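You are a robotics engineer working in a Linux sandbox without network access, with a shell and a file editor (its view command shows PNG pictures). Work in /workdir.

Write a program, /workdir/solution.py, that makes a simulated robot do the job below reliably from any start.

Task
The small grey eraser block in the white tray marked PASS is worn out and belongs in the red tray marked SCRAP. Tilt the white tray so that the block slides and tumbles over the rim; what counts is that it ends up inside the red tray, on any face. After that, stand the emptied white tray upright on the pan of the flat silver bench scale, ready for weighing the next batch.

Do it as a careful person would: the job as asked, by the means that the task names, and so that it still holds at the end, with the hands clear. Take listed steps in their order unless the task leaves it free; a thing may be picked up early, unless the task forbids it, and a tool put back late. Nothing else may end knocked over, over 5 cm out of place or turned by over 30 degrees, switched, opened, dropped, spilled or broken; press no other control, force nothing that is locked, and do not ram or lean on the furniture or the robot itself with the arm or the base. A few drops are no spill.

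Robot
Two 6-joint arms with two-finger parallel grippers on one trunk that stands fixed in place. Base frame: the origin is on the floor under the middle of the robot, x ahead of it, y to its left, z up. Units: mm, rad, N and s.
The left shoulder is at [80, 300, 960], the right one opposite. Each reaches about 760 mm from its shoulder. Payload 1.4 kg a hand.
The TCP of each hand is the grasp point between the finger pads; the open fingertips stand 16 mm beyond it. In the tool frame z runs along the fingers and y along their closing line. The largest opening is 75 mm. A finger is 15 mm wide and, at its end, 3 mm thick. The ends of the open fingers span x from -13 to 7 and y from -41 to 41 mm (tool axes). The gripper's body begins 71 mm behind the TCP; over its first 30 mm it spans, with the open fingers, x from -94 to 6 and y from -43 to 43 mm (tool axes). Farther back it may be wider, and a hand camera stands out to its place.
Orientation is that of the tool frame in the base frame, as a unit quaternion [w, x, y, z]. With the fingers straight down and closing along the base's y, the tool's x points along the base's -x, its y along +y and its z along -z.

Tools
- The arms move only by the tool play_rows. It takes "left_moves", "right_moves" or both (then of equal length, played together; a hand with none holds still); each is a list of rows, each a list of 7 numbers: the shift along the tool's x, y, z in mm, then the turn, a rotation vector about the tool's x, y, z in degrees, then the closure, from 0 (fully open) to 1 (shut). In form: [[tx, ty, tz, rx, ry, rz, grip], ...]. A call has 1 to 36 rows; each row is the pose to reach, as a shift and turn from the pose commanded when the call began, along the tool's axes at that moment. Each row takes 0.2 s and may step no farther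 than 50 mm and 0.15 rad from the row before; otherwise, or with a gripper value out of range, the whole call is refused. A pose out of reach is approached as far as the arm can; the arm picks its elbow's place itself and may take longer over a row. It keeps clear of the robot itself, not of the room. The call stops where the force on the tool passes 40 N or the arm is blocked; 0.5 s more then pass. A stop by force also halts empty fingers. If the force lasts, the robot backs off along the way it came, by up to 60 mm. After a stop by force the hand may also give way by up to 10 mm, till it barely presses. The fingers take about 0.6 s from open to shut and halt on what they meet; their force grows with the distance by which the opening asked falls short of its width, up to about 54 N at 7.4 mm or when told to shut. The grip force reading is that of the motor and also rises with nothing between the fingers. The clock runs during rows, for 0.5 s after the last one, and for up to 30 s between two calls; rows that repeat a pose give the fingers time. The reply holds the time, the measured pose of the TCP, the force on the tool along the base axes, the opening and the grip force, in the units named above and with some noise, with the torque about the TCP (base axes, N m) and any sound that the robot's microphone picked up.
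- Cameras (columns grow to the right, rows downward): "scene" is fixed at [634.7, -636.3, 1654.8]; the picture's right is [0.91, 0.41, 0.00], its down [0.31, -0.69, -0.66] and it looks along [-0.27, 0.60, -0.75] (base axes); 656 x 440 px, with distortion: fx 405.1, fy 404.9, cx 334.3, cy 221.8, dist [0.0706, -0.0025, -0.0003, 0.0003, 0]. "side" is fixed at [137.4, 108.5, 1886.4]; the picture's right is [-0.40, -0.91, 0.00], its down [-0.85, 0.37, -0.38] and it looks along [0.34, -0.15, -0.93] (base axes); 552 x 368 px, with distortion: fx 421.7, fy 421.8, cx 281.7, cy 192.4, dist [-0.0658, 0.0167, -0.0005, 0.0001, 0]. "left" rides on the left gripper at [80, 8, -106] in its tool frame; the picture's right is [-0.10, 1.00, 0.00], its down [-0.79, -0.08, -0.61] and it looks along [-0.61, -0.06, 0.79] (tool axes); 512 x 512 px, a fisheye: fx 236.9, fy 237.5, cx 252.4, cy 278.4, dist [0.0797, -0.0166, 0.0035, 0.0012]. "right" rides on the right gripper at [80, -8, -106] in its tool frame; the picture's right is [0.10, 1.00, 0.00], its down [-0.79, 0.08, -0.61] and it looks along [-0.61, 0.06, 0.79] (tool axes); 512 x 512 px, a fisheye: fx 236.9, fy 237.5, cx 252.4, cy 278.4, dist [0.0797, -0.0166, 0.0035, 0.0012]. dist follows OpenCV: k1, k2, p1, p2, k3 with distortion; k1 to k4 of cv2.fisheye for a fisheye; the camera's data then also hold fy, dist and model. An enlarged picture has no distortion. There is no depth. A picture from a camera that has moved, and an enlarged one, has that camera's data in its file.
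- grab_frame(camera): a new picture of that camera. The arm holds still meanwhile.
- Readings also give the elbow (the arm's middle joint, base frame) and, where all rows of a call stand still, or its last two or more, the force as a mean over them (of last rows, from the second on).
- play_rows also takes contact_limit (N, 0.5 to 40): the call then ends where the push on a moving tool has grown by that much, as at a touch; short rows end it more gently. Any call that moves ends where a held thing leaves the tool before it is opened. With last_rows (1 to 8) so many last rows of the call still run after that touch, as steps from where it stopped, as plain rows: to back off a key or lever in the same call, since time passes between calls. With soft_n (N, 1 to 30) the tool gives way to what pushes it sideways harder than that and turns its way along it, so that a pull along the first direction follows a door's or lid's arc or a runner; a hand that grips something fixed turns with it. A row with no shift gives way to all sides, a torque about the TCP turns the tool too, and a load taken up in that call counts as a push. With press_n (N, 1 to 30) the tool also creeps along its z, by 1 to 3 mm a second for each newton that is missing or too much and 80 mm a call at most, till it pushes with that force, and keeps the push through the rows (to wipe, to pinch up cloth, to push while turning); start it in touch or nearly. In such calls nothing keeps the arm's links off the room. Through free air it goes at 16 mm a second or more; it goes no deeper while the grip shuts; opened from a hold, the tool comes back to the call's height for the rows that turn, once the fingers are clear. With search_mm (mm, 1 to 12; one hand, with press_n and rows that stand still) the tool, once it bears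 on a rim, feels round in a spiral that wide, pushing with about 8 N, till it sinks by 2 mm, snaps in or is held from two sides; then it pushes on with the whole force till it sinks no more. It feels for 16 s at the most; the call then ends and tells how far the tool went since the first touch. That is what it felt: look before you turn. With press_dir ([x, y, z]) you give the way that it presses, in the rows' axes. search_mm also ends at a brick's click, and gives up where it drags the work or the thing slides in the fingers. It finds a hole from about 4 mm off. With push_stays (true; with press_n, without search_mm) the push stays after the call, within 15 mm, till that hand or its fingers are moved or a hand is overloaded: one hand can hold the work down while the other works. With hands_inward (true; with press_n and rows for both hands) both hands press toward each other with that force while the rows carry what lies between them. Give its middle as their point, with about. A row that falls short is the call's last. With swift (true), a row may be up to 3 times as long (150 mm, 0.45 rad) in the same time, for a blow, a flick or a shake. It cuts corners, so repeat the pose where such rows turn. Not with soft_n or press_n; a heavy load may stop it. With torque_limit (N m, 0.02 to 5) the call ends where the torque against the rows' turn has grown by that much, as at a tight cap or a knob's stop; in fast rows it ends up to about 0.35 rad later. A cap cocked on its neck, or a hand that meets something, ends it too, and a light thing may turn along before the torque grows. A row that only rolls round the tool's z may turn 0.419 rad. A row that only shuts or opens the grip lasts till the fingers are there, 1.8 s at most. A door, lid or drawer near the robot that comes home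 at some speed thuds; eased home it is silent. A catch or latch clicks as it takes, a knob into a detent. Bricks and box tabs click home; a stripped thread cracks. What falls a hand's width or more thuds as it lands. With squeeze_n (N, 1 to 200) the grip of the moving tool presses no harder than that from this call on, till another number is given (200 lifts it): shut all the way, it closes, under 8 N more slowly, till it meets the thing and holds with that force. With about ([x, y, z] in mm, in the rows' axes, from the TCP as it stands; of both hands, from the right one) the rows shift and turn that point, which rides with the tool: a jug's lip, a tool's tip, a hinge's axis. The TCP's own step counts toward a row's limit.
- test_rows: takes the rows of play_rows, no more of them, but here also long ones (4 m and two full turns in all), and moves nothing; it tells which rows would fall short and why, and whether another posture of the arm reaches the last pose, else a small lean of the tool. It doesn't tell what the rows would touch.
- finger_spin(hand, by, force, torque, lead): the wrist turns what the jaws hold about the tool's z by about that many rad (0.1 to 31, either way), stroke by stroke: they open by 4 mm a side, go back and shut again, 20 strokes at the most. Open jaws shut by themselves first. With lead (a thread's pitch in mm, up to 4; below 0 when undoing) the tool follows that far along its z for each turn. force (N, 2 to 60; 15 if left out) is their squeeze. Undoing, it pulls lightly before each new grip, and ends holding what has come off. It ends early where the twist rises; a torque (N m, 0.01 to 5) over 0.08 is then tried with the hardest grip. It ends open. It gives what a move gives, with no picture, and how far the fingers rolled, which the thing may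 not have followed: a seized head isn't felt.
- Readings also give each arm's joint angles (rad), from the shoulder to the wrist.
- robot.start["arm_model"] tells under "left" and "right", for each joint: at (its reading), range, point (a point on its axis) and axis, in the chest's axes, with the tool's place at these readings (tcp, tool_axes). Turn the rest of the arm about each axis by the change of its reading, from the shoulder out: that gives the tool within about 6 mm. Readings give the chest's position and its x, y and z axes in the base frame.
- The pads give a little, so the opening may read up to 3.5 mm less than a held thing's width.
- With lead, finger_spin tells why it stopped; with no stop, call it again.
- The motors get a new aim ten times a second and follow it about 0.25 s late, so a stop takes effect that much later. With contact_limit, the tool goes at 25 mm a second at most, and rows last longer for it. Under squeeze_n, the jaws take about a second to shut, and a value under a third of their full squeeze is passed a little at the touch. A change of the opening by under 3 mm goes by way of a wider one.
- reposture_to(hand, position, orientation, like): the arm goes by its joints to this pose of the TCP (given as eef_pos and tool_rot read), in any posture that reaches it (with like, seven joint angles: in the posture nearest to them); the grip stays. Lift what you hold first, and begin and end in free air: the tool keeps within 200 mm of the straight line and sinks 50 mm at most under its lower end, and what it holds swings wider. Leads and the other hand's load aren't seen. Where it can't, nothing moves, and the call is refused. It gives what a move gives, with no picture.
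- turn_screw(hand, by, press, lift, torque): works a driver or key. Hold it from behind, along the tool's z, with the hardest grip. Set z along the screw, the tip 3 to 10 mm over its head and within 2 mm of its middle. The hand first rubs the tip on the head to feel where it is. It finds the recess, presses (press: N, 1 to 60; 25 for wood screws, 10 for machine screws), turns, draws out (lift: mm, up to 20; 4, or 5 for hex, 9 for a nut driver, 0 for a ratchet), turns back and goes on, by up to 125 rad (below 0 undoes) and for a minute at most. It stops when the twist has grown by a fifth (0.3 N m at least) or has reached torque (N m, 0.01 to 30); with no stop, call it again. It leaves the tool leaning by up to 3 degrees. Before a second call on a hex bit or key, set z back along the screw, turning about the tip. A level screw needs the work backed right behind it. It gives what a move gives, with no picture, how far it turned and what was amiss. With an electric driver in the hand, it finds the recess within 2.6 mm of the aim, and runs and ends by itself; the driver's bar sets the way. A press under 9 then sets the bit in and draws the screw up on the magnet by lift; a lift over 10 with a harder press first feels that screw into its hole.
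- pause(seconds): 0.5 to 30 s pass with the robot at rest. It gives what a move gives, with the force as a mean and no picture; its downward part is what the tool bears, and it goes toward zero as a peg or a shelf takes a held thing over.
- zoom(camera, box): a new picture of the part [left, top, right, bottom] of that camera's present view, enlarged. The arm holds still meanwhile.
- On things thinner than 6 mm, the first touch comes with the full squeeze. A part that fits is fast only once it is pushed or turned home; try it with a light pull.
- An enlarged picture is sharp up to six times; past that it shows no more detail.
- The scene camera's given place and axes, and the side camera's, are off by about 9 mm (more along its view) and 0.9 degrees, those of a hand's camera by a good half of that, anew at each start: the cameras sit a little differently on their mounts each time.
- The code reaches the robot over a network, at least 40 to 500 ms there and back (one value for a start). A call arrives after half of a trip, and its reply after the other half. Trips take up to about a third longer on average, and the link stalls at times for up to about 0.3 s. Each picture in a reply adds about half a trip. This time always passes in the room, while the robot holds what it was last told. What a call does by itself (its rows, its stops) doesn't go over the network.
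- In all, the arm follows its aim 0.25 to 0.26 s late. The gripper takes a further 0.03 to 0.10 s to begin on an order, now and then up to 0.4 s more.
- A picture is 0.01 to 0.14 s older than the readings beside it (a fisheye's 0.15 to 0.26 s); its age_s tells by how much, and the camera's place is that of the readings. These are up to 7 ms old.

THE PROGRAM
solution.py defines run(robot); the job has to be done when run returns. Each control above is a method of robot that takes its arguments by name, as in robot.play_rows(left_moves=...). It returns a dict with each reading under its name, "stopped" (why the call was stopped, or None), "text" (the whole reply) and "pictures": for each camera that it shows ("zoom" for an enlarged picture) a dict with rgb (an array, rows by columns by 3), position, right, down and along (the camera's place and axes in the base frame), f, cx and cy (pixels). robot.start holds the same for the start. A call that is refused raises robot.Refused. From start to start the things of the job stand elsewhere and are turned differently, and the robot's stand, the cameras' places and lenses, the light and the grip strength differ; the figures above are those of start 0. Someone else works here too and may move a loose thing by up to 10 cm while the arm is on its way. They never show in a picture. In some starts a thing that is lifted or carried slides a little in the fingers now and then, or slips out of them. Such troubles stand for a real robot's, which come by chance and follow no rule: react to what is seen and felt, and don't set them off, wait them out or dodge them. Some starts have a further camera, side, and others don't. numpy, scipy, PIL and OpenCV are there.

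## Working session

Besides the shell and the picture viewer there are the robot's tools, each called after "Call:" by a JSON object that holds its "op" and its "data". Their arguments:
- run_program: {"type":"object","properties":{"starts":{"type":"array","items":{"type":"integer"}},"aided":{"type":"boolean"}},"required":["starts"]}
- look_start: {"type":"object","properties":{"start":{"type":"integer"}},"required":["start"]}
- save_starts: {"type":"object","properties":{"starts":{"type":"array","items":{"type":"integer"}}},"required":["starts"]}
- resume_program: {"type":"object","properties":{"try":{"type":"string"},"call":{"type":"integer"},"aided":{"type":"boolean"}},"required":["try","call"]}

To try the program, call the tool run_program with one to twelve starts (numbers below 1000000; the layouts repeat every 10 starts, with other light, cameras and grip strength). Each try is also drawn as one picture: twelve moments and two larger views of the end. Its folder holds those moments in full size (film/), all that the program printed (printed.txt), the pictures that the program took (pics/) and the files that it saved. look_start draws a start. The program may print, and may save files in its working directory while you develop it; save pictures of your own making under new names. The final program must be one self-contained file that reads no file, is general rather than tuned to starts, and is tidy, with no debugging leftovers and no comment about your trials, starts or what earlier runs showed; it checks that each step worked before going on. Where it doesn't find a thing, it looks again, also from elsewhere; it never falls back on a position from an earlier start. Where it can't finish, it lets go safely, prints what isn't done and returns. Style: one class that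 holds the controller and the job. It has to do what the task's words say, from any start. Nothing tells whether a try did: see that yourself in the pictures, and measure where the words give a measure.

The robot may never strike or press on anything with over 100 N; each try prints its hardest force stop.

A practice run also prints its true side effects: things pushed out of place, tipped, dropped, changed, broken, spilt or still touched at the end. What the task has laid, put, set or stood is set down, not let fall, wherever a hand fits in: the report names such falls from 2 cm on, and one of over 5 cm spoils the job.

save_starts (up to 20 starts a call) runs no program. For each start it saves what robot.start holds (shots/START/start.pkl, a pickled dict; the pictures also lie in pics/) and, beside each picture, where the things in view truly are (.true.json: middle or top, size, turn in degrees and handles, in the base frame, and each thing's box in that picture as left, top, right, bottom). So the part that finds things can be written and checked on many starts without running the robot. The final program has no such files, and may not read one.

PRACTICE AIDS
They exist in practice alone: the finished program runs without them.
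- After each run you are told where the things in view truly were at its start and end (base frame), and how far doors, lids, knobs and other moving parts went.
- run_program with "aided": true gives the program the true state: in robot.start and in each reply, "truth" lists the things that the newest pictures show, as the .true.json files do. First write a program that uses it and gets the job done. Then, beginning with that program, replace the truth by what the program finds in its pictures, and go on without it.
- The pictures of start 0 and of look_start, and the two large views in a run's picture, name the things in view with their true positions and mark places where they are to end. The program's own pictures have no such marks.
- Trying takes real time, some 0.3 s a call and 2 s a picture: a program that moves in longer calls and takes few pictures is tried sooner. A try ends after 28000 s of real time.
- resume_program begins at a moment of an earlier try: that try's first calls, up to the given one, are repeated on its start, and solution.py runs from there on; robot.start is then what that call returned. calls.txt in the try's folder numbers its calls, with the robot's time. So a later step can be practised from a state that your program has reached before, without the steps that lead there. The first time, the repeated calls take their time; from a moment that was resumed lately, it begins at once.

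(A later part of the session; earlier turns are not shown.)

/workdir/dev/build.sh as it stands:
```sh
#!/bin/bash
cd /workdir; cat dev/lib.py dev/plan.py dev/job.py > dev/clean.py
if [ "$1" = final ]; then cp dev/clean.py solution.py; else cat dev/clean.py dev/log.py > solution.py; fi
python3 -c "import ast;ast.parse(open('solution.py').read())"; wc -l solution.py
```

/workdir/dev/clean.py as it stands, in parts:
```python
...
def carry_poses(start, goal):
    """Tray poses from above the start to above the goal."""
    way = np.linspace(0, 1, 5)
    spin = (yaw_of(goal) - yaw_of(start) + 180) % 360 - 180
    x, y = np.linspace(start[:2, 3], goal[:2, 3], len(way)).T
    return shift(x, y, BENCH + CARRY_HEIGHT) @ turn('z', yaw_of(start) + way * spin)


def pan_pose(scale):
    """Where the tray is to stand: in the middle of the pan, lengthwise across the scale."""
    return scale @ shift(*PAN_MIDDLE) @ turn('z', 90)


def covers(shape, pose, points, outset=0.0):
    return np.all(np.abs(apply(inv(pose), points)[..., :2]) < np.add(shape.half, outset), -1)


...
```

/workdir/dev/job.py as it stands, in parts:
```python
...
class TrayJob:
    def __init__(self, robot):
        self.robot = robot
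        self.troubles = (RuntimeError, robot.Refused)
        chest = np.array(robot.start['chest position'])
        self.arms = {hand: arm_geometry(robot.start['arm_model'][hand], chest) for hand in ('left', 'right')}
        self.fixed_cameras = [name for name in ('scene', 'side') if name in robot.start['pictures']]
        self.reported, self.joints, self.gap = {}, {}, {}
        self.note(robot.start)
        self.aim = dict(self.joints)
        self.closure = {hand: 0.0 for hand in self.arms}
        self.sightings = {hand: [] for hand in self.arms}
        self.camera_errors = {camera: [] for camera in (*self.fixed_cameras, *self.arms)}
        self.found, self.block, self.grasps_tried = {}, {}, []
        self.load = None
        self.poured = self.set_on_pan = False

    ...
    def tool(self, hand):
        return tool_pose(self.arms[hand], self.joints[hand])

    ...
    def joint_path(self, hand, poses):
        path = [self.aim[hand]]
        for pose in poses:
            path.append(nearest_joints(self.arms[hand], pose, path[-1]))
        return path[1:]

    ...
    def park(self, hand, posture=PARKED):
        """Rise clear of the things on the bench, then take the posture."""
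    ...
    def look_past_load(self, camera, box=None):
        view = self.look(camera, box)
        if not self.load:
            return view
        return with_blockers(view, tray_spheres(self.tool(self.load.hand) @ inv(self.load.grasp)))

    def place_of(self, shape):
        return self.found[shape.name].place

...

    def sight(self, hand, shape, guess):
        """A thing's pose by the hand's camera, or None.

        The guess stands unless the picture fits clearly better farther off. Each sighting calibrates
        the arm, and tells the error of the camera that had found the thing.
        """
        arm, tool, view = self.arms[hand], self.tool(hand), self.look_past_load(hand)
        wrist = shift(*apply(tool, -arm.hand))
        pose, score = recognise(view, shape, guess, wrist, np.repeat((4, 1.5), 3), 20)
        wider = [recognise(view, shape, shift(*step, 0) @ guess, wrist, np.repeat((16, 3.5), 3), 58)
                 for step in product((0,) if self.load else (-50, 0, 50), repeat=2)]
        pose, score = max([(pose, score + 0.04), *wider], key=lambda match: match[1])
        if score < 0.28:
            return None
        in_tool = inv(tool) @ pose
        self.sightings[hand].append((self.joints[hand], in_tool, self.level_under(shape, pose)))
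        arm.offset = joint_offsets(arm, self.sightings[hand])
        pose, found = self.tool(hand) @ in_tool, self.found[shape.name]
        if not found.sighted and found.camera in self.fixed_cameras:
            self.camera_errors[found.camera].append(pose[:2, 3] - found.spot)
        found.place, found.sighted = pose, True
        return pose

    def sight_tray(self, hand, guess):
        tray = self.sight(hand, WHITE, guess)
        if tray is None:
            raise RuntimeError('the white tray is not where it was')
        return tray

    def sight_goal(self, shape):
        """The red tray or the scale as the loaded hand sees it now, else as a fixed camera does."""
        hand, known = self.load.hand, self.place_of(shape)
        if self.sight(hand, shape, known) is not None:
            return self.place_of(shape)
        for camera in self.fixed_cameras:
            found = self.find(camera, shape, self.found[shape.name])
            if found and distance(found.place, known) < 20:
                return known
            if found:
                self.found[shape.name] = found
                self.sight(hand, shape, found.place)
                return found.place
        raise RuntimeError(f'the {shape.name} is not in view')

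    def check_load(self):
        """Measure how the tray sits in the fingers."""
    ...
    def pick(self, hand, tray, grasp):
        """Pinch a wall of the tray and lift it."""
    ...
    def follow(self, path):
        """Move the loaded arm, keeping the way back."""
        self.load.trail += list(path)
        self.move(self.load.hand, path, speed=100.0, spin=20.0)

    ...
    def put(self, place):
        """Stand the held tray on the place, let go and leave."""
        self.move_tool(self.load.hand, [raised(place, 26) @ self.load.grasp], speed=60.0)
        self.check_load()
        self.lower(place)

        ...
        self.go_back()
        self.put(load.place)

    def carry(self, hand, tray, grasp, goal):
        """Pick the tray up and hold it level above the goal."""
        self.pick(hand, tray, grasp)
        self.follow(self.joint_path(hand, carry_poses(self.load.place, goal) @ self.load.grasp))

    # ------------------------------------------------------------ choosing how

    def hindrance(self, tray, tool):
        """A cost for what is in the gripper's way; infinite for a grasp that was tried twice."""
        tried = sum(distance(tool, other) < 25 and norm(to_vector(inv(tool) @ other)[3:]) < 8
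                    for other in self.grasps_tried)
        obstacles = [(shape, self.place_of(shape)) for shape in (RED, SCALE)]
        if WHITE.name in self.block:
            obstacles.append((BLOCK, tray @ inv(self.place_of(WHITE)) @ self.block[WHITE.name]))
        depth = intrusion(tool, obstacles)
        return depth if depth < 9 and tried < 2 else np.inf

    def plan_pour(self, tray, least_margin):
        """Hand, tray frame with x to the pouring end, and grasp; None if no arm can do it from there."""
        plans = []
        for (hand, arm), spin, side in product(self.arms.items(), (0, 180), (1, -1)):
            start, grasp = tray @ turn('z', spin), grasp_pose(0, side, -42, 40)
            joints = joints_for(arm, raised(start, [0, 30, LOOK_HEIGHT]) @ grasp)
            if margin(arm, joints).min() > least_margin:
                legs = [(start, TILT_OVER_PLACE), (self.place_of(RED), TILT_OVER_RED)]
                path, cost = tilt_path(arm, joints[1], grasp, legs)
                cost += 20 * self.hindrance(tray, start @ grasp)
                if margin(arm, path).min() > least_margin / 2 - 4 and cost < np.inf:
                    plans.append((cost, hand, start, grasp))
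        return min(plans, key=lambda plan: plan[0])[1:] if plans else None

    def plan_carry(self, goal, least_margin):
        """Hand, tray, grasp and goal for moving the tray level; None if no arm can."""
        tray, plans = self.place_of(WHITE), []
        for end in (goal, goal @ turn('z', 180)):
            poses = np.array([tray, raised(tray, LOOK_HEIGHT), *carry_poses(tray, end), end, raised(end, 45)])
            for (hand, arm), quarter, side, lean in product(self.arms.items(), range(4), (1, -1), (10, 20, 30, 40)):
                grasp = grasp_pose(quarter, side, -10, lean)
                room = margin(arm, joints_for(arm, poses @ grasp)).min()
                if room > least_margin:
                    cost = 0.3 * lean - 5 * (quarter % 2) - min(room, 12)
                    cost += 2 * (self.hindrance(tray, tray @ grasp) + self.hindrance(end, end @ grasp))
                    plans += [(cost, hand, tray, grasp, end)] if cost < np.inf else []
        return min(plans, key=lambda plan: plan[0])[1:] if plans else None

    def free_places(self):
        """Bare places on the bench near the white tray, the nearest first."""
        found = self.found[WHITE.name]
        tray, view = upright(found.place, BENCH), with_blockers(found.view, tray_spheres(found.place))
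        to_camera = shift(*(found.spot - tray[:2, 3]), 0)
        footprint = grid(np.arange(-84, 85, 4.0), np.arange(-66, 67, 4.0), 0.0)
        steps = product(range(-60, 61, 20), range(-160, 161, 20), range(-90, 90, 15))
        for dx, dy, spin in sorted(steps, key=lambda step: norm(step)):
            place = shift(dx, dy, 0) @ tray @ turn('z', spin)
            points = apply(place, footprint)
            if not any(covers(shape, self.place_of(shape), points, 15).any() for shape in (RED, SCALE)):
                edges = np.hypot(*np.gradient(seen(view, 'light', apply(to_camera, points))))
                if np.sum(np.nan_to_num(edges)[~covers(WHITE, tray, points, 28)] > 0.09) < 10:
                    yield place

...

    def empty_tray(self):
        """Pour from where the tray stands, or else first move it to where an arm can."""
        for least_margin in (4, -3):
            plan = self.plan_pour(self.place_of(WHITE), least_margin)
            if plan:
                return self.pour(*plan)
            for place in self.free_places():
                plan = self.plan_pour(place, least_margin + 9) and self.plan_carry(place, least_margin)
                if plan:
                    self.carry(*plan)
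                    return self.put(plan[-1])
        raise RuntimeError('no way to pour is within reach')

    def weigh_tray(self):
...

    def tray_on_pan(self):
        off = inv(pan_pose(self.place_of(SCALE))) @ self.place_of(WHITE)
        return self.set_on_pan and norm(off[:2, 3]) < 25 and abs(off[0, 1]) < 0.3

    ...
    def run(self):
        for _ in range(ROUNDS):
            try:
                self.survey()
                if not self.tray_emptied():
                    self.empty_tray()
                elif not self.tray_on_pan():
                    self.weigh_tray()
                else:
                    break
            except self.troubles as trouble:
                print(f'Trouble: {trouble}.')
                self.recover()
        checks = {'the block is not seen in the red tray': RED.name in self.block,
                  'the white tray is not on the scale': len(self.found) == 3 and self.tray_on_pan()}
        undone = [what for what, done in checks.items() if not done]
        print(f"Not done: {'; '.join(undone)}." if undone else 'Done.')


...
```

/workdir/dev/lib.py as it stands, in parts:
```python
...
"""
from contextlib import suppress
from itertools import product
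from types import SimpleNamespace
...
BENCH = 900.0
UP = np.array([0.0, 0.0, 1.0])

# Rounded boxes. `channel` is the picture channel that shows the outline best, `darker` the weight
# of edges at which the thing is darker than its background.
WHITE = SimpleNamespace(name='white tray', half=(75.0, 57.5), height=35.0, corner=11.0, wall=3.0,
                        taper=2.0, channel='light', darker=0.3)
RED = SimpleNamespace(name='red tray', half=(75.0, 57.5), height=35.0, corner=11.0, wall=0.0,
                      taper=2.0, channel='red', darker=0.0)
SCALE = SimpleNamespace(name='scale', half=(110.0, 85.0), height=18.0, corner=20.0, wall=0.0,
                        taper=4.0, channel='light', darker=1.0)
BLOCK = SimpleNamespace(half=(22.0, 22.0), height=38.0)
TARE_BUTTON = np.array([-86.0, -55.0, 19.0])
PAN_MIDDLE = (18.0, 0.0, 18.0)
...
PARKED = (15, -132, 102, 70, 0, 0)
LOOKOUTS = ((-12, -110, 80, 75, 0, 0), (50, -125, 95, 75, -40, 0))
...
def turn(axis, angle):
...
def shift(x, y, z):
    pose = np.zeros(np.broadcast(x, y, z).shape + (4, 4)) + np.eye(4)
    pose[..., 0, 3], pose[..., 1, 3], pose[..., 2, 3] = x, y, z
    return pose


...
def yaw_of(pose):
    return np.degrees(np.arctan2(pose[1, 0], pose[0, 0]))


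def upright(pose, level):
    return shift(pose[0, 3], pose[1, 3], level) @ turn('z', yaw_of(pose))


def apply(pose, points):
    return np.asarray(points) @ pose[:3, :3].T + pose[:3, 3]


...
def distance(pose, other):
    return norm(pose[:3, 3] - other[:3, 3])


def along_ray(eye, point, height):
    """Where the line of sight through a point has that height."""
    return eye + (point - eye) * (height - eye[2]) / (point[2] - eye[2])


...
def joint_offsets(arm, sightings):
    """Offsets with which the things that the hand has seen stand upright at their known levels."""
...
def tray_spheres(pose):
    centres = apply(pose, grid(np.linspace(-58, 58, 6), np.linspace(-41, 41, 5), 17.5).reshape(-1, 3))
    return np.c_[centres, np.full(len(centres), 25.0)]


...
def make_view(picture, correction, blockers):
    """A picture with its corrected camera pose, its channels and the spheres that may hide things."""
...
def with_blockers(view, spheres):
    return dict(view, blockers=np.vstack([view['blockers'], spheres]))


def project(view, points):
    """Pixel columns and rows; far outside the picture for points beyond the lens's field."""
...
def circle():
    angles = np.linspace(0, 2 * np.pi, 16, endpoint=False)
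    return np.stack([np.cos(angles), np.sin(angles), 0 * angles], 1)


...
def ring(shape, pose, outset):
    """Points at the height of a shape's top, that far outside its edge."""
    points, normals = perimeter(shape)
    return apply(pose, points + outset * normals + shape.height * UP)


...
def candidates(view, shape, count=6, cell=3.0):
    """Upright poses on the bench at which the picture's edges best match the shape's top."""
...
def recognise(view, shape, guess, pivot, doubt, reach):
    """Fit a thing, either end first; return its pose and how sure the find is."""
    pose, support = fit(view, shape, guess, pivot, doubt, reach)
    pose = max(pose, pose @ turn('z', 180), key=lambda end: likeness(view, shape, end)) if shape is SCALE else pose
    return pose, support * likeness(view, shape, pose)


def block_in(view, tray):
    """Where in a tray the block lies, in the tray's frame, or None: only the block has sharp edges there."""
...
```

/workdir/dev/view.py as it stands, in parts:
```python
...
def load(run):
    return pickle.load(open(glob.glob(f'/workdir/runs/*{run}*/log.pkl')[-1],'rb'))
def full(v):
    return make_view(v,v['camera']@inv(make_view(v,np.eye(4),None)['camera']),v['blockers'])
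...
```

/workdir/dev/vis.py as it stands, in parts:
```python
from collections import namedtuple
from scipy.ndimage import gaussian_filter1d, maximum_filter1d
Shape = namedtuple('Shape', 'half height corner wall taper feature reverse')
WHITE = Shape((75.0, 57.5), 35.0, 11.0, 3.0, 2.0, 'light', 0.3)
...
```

```bash
cd /workdir && python3 - <<'EOF'
s=open('dev/lib.py').read()
a=s.index('# Rounded boxes.'); b=s.index('TARE_BUTTON =')
s=s[:a]+'''# Rounded boxes. `channel` is the picture channel that shows the outline best, `darker` the weight
# of edges at which the thing is darker than its background.
Shape = namedtuple('Shape', 'name half height corner wall taper channel darker')
WHITE = Shape('white tray', (75.0, 57.5), 35.0, corner=11.0, wall=3.0, taper=2.0, channel='light', darker=0.3)
RED = Shape('red tray', (75.0, 57.5), 35.0, corner=11.0, wall=3.0, taper=2.0, channel='red', darker=0.0)
SCALE = Shape('scale', (110.0, 85.0), 18.0, corner=20.0, wall=0.0, taper=4.0, channel='light', darker=1.0)
BLOCK = SimpleNamespace(half=(22.0, 22.0), height=38.0)
'''+s[b:]
s=s.replace("from contextlib import suppress\n","from collections import namedtuple\nfrom contextlib import suppress\n")
s=s.replace('''def apply(pose, points):''','''def aligned(pose, like):
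    """The pose, or the same turned end for end, whichever points as `like` does."""
    return pose @ turn('z', 180 * (pose[:3, 0] @ like[:3, 0] < 0))


def apply(pose, points):''')
open('dev/lib.py','w').write(s)

s=open('dev/job.py').read()
def sub(a,b,new):
    global s
    i=s.index(a); j=s.index(b,i); s=s[:i]+new+s[j:]
s=s.replace("self.found, self.block, self.grasps_tried = {}, {}, []","self.found, self.grasps_tried = {}, []")
sub("    def place_of(","    def sight(",'''    def bias(self, camera):
        """The shift that sets a camera's findings right: its latest error, kept near the usual one."""
        errors = self.camera_errors[camera] or [np.zeros(2)]
        usual = np.median(errors, 0)
        return shift(*np.clip(errors[-1], usual - 15, usual + 15), 0)

    def place_of(self, shape):
        found = self.found[shape]
        return self.bias(found.camera) @ found.place if found.sighted is None else found.sighted

    def holds_block(self, tray):
        return tray in self.found and self.found[tray].block is not None

    def level_under(self, shape, pose):
        on_scale = shape is WHITE and SCALE in self.found and covers(SCALE, self.place_of(SCALE), pose[:3, 3])
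        return BENCH + SCALE.height * on_scale

    def find(self, camera, shape, last_seen=None):
        """Search a whole picture for a thing and confirm it in an enlargement; None if it isn't there."""
        view = self.look_past_load(camera)
        tilt = 1.0 if camera in self.fixed_cameras else 3.0
        doubt = np.array([8, 8, 12, tilt, tilt, 4])
        guesses = [*candidates(view, shape)] + ([] if last_seen is None else [inv(self.bias(camera)) @ last_seen])
        matches = [recognise(view, shape, guess, guess, doubt, 16) for guess in guesses]
        for guess, score in sorted(matches, key=lambda match: -match[1])[:2]:
            pixels = project(view, ring(shape, guess, 30))
            box = np.clip([pixels.min(0), pixels.max(0)], 0, view['light'].shape[::-1])
            if score < 0.04 or np.any(box[1] - box[0] < 20):
                continue
            close = self.look_past_load(camera, box.astype(int).ravel().tolist())
            pose, score = recognise(close, shape, guess, guess, doubt, 12)
            if score > 0.35:
                level = self.level_under(shape, self.bias(camera) @ pose)
                x, y, _ = along_ray(close['eye'], apply(pose, shape.height * UP), level + shape.height)
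                return SimpleNamespace(camera=camera, view=view, place=shift(x, y, level) @ turn('z', yaw_of(pose)),
                                       sighted=None, block=None if shape is SCALE else block_in(close, pose))
        return None

    def survey(self):
        """Find the scale, both trays and the block; for what isn't seen, use the hands' cameras too."""
        last_seen = {shape: self.place_of(shape) for shape in self.found}
        self.found = {}
        for posture in (PARKED, *LOOKOUTS):
            for hand in self.arms:
                self.park(hand, posture)
            for camera in self.fixed_cameras + list(self.arms) * (posture is not PARKED):
                for shape in (SCALE, RED, WHITE):
                    if shape not in self.found or (shape is not SCALE and not self.block_seen()):
                        found = self.find(camera, shape, last_seen.get(shape))
                        if found and (shape not in self.found or found.block is not None):
                            self.found[shape] = found
                if len(self.found) == 3 and self.block_seen():
                    return
        for hand in self.arms:
            self.park(hand)
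        missing = [shape.name for shape in (SCALE, RED, WHITE) if shape not in self.found]
        if missing:
            raise RuntimeError('not found: ' + ', '.join(missing))

    def block_seen(self):
        return self.holds_block(RED) or self.holds_block(WHITE)

''')
sub("        in_tool = inv(tool) @ pose\n","    def sight_tray",'''        in_tool = inv(tool) @ aligned(pose, guess)
        self.sightings[hand].append((self.joints[hand], in_tool, self.level_under(shape, pose)))
        arm.offset = joint_offsets(arm, self.sightings[hand])
        pose, found = self.tool(hand) @ in_tool, self.found[shape]
        if found.sighted is None and found.camera in self.fixed_cameras and distance(pose, found.place) < 60:
            self.camera_errors[found.camera].append(pose[:2, 3] - found.place[:2, 3])
        found.sighted = pose
        return pose

''')
sub("        for camera in self.fixed_cameras:\n            found = self.find(camera, shape, self.found","        raise RuntimeError(f'the {shape.name} is not in view')",'''        for camera in self.fixed_cameras:
            found = self.find(camera, shape, known)
            if found:
                if distance(self.bias(camera) @ found.place, known) > 20:
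                    self.found[shape] = found
                    self.sight(hand, shape, self.place_of(shape))
                return self.place_of(shape)
''')
sub("    def carry(","    # ------------------------------------------------------------ choosing how",'''    def carry(self, goal):
        self.follow(self.joint_path(self.load.hand, carry_poses(self.load.place, goal) @ self.load.grasp))

    def relocate(self, hand, tray, grasp, goal):
        """Stand the tray elsewhere on the bench."""
        self.pick(hand, tray, grasp)
        goal = shift(*(self.load.place[:2, 3] - tray[:2, 3]), 0) @ goal
        self.carry(goal)
        self.put(goal)

    def weigh(self, hand, tray, grasp, goal):
        """Stand the tray on the scale's pan."""
        self.pick(hand, tray, grasp)
        self.carry(aligned(pan_pose(self.place_of(SCALE)), goal))
        self.check_load()
        self.put(aligned(pan_pose(self.sight_goal(SCALE)), goal))
        self.set_on_pan = True

''')
s=s.replace('''        if WHITE.name in self.block:
            obstacles.append((BLOCK, tray @ inv(self.place_of(WHITE)) @ self.block[WHITE.name]))
''','''        if self.holds_block(WHITE):
            obstacles.append((BLOCK, tray @ shift(*self.found[WHITE].block, 0)))
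''')
s=s.replace("def plan_carry(self, goal, least_margin):","def plan_carry(self, tray, goal, least_margin):").replace("        tray, plans = self.place_of(WHITE), []\n","        plans = []\n")
sub("    def free_places(","        footprint =",'''    def plan_weighing(self, tray, least_margin):
        return self.plan_carry(tray, pan_pose(self.place_of(SCALE)), least_margin)

    def free_places(self):
        """Bare places on the bench near the white tray, the nearest first."""
        found, tray = self.found[WHITE], upright(self.place_of(WHITE), BENCH)
        view, unbias = with_blockers(found.view, tray_spheres(found.place)), inv(self.bias(found.camera))
''')
s=s.replace("apply(to_camera, points)","apply(unbias, points)")
sub("    def empty_tray(","    def tray_on_pan(",'''    def take_step(self, planner, step):
        """Take the step from where the tray stands, or else move the tray to where an arm can take it.

        Returns False if neither is possible.
        """
        tray = self.place_of(WHITE)
        for least_margin in (4, -3):
            plan = planner(tray, least_margin)
            if plan:
                step(*plan)
                return True
            for place in self.free_places():
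                plan = planner(place, least_margin + 9) and self.plan_carry(tray, place, least_margin)
                if plan:
                    self.relocate(*plan)
                    return True
            self.grasps_tried.clear()
        print('Trouble: no arm reaches far enough.')
        return False

    def tray_emptied(self):
        return self.poured and (self.holds_block(RED) or not self.holds_block(WHITE))

''')
s=s.replace('''                if not self.tray_emptied():
                    self.empty_tray()
                elif not self.tray_on_pan():
                    self.weigh_tray()
                else:
                    break
''','''                step = (self.plan_weighing, self.weigh) if self.tray_emptied() else (self.plan_pour, self.pour)
                if (self.tray_emptied() and self.tray_on_pan()) or not self.take_step(*step):
                    break
''')
s=s.replace("RED.name in self.block,","self.holds_block(RED),")
open('dev/job.py','w').write(s)
EOF
dev/build.sh
cat > /tmp/t9.py <<'EOF'
# plan-level simulation over many placements
exec(open('/workdir/dev/view.py').read().split("if __name__")[0])
import time
D=load('011_start44'); L=D['log']
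class R: start=D['start']; Refused=KeyError
pic=[e for e in L if e['kind']=='pic' and not e['zoom'] and e['cam']=='side'][0]['pic']
base=make_view(pic,np.eye(4),np.array([[0,0,0,1.]]))
def synth(x0,y0):
    im=np.full(pic['rgb'].shape[:2],4.0,np.float32)
    def poly(P,v): cv2.fillPoly(im,[project(base,np.array(P,float)).round().astype(np.int32)],v)
    poly([(100,-600,900),(x0-115,-600,900),(x0-115,600,900),(100,600,900)],5.)
    for dx,dy,r in ((160,-160,22),(200,-230,18),(250,-170,22),(180,-40,45),(210,100,40)): poly(np.array([x0+dx,y0+dy,900])+r*circle(),3.)
    return dict(base,light=cv2.GaussianBlur(im,(0,0),.7))
rng=np.random.default_rng(int(sys.argv[1]))
for i in range(int(sys.argv[2])):
    x0,y0=rng.choice([450,500,550,600,650],p=[.2,.3,.2,.2,.1]),rng.choice([-150,-100,-50,0,50,100])
    a=np.radians(rng.uniform(-20,20)); r=rng.uniform(200,350); red=shift(x0+r*np.sin(a),y0-r*np.cos(a),900)@turn('z',rng.uniform(0,180))
    j=TrayJob(R); v=synth(x0,y0); mk=lambda p,b=None: SimpleNamespace(camera='side',view=v,place=p,sighted=None,block=b)
    j.found={RED:mk(red),SCALE:mk(shift(x0-10,y0+230,900)),WHITE:mk(shift(x0,y0,900)@turn('z',90),np.zeros(2))}
    out=[]
    def nudge():
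        for _ in range(50):
            a=rng.uniform(0,6.3); r=rng.uniform(30,100); p=shift(r*np.cos(a),r*np.sin(a),0)@j.place_of(WHITE)@turn('z',rng.uniform(-20,20))
            pts=ring(WHITE,p,3)
            if p[0,3]>x0-60 and not any(covers(s,j.place_of(s),pts).any() for s in (RED,SCALE)): j.found[WHITE].place=p; out.append(f'N({p[0,3]:.0f},{p[1,3]:.0f})'); return
    def rel(h,t,g,goal): j.found[WHITE].place=goal; out.append(f'R{h[0]}')
    def pour(h,t,g): j.poured=True; j.found[WHITE].block=None; out.append(f'P{h[0]}')
    def weigh(h,t,g,goal): j.set_on_pan=True; out.append(f'W{h[0]}')
    j.relocate=rel; t=time.time(); k=rng.integers(3)
    if k==0: nudge()
    while not j.poured and len(out)<6 and j.take_step(j.plan_pour,pour): pass
    if k==1: nudge()
    while j.poured and not j.set_on_pan and len(out)<9 and j.take_step(j.plan_weighing,weigh): pass
    if not j.set_on_pan or len(out)>3 or time.time()-t>15: print('OK  ' if j.set_on_pan else 'FAIL',x0,y0,red[:2,3].round(),*out,round(time.time()-t),flush=True)
EOF
export OMP_NUM_THREADS=1; (timeout 500 python3 /tmp/t9.py 1 40 > /tmp/o1.txt & timeout 500 python3 /tmp/t9.py 2 40 > /tmp/o2.txt; wait); grep -hv Trouble /tmp/o1.txt /tmp/o2.txt
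```

```text
1044 solution.py
OK   600 100 [ 562. -216.] Rl Pr N(542,31) Wl 10
FAIL 500 0 [ 542. -238.] N(597,-10) Rr Pr 45
OK   550 100 [ 469. -236.] N(605,149) Rl Pl Wl 13
FAIL 600 -150 [ 667. -445.] N(678,-106) 37
FAIL 600 -100 [ 568. -299.] Rr Pr N(620,-89) 4
FAIL 600 50 [ 613. -153.] N(677,8) 12
FAIL 550 -100 [ 593. -328.] N(631,-66) 37
OK   500 -100 [ 501. -418.] N(509,-166) Pr Rr Wl 2
FAIL 650 -50 [ 603. -374.] N(646,-93) 11
FAIL 650 100 [ 583. -145.] N(611,71) 16
OK   500 0 [ 550. -293.] N(559,13) Rl Pr Wl 1
OK   500 0 [ 547. -204.] N(581,-18) Rr Pr Wl 3
OK   450 -150 [ 445. -364.] N(426,-172) Rr Pr Wr 1
OK   600 -50 [ 636. -352.] Rr Pr Rr Wl 1
OK   550 50 [ 535. -236.] Rl Pr N(498,95) Wl 0
OK   500 -100 [ 510. -322.] Pr N(472,-152) Rr Wl 0
FAIL 650 100 [ 633. -127.] 9
FAIL 600 0 [ 672. -288.] 38
OK   550 50 [ 616. -207.] Rl Pr N(532,-0) Wl 1
OK   500 -100 [ 403. -390.] N(572,-152) Rr Pr Rr Wl 8
FAIL 650 50 [ 698. -207.] N(670,88) 7
OK   450 -150 [ 500. -359.] N(527,-180) Rr Pr Wr 1
OK   550 -100 [ 625. -322.] Pr N(519,-111) Rr Wl 1
FAIL 650 -100 [ 568. -330.] 15
OK   600 0 [ 494. -331.] N(586,30) Rl Pr Wl 26
FAIL 650 50 [ 582. -178.] N(604,90) 3
FAIL 600 50 [ 653. -205.] Rl Pr N(604,34) 14
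FAIL 650 100 [ 707. -241.] 9
OK   450 -100 [ 528. -435.] N(471,-178) Rr Pr Wr 1
FAIL 600 0 [ 625. -231.] N(553,-7) 16
OK   450 -50 [ 409. -271.] Pr N(532,-96) Rr Wl 0
FAIL 550 0 [ 515. -266.] Pr N(631,-23) 9
FAIL 600 -100 [ 655. -345.] Rr Pr 6
```

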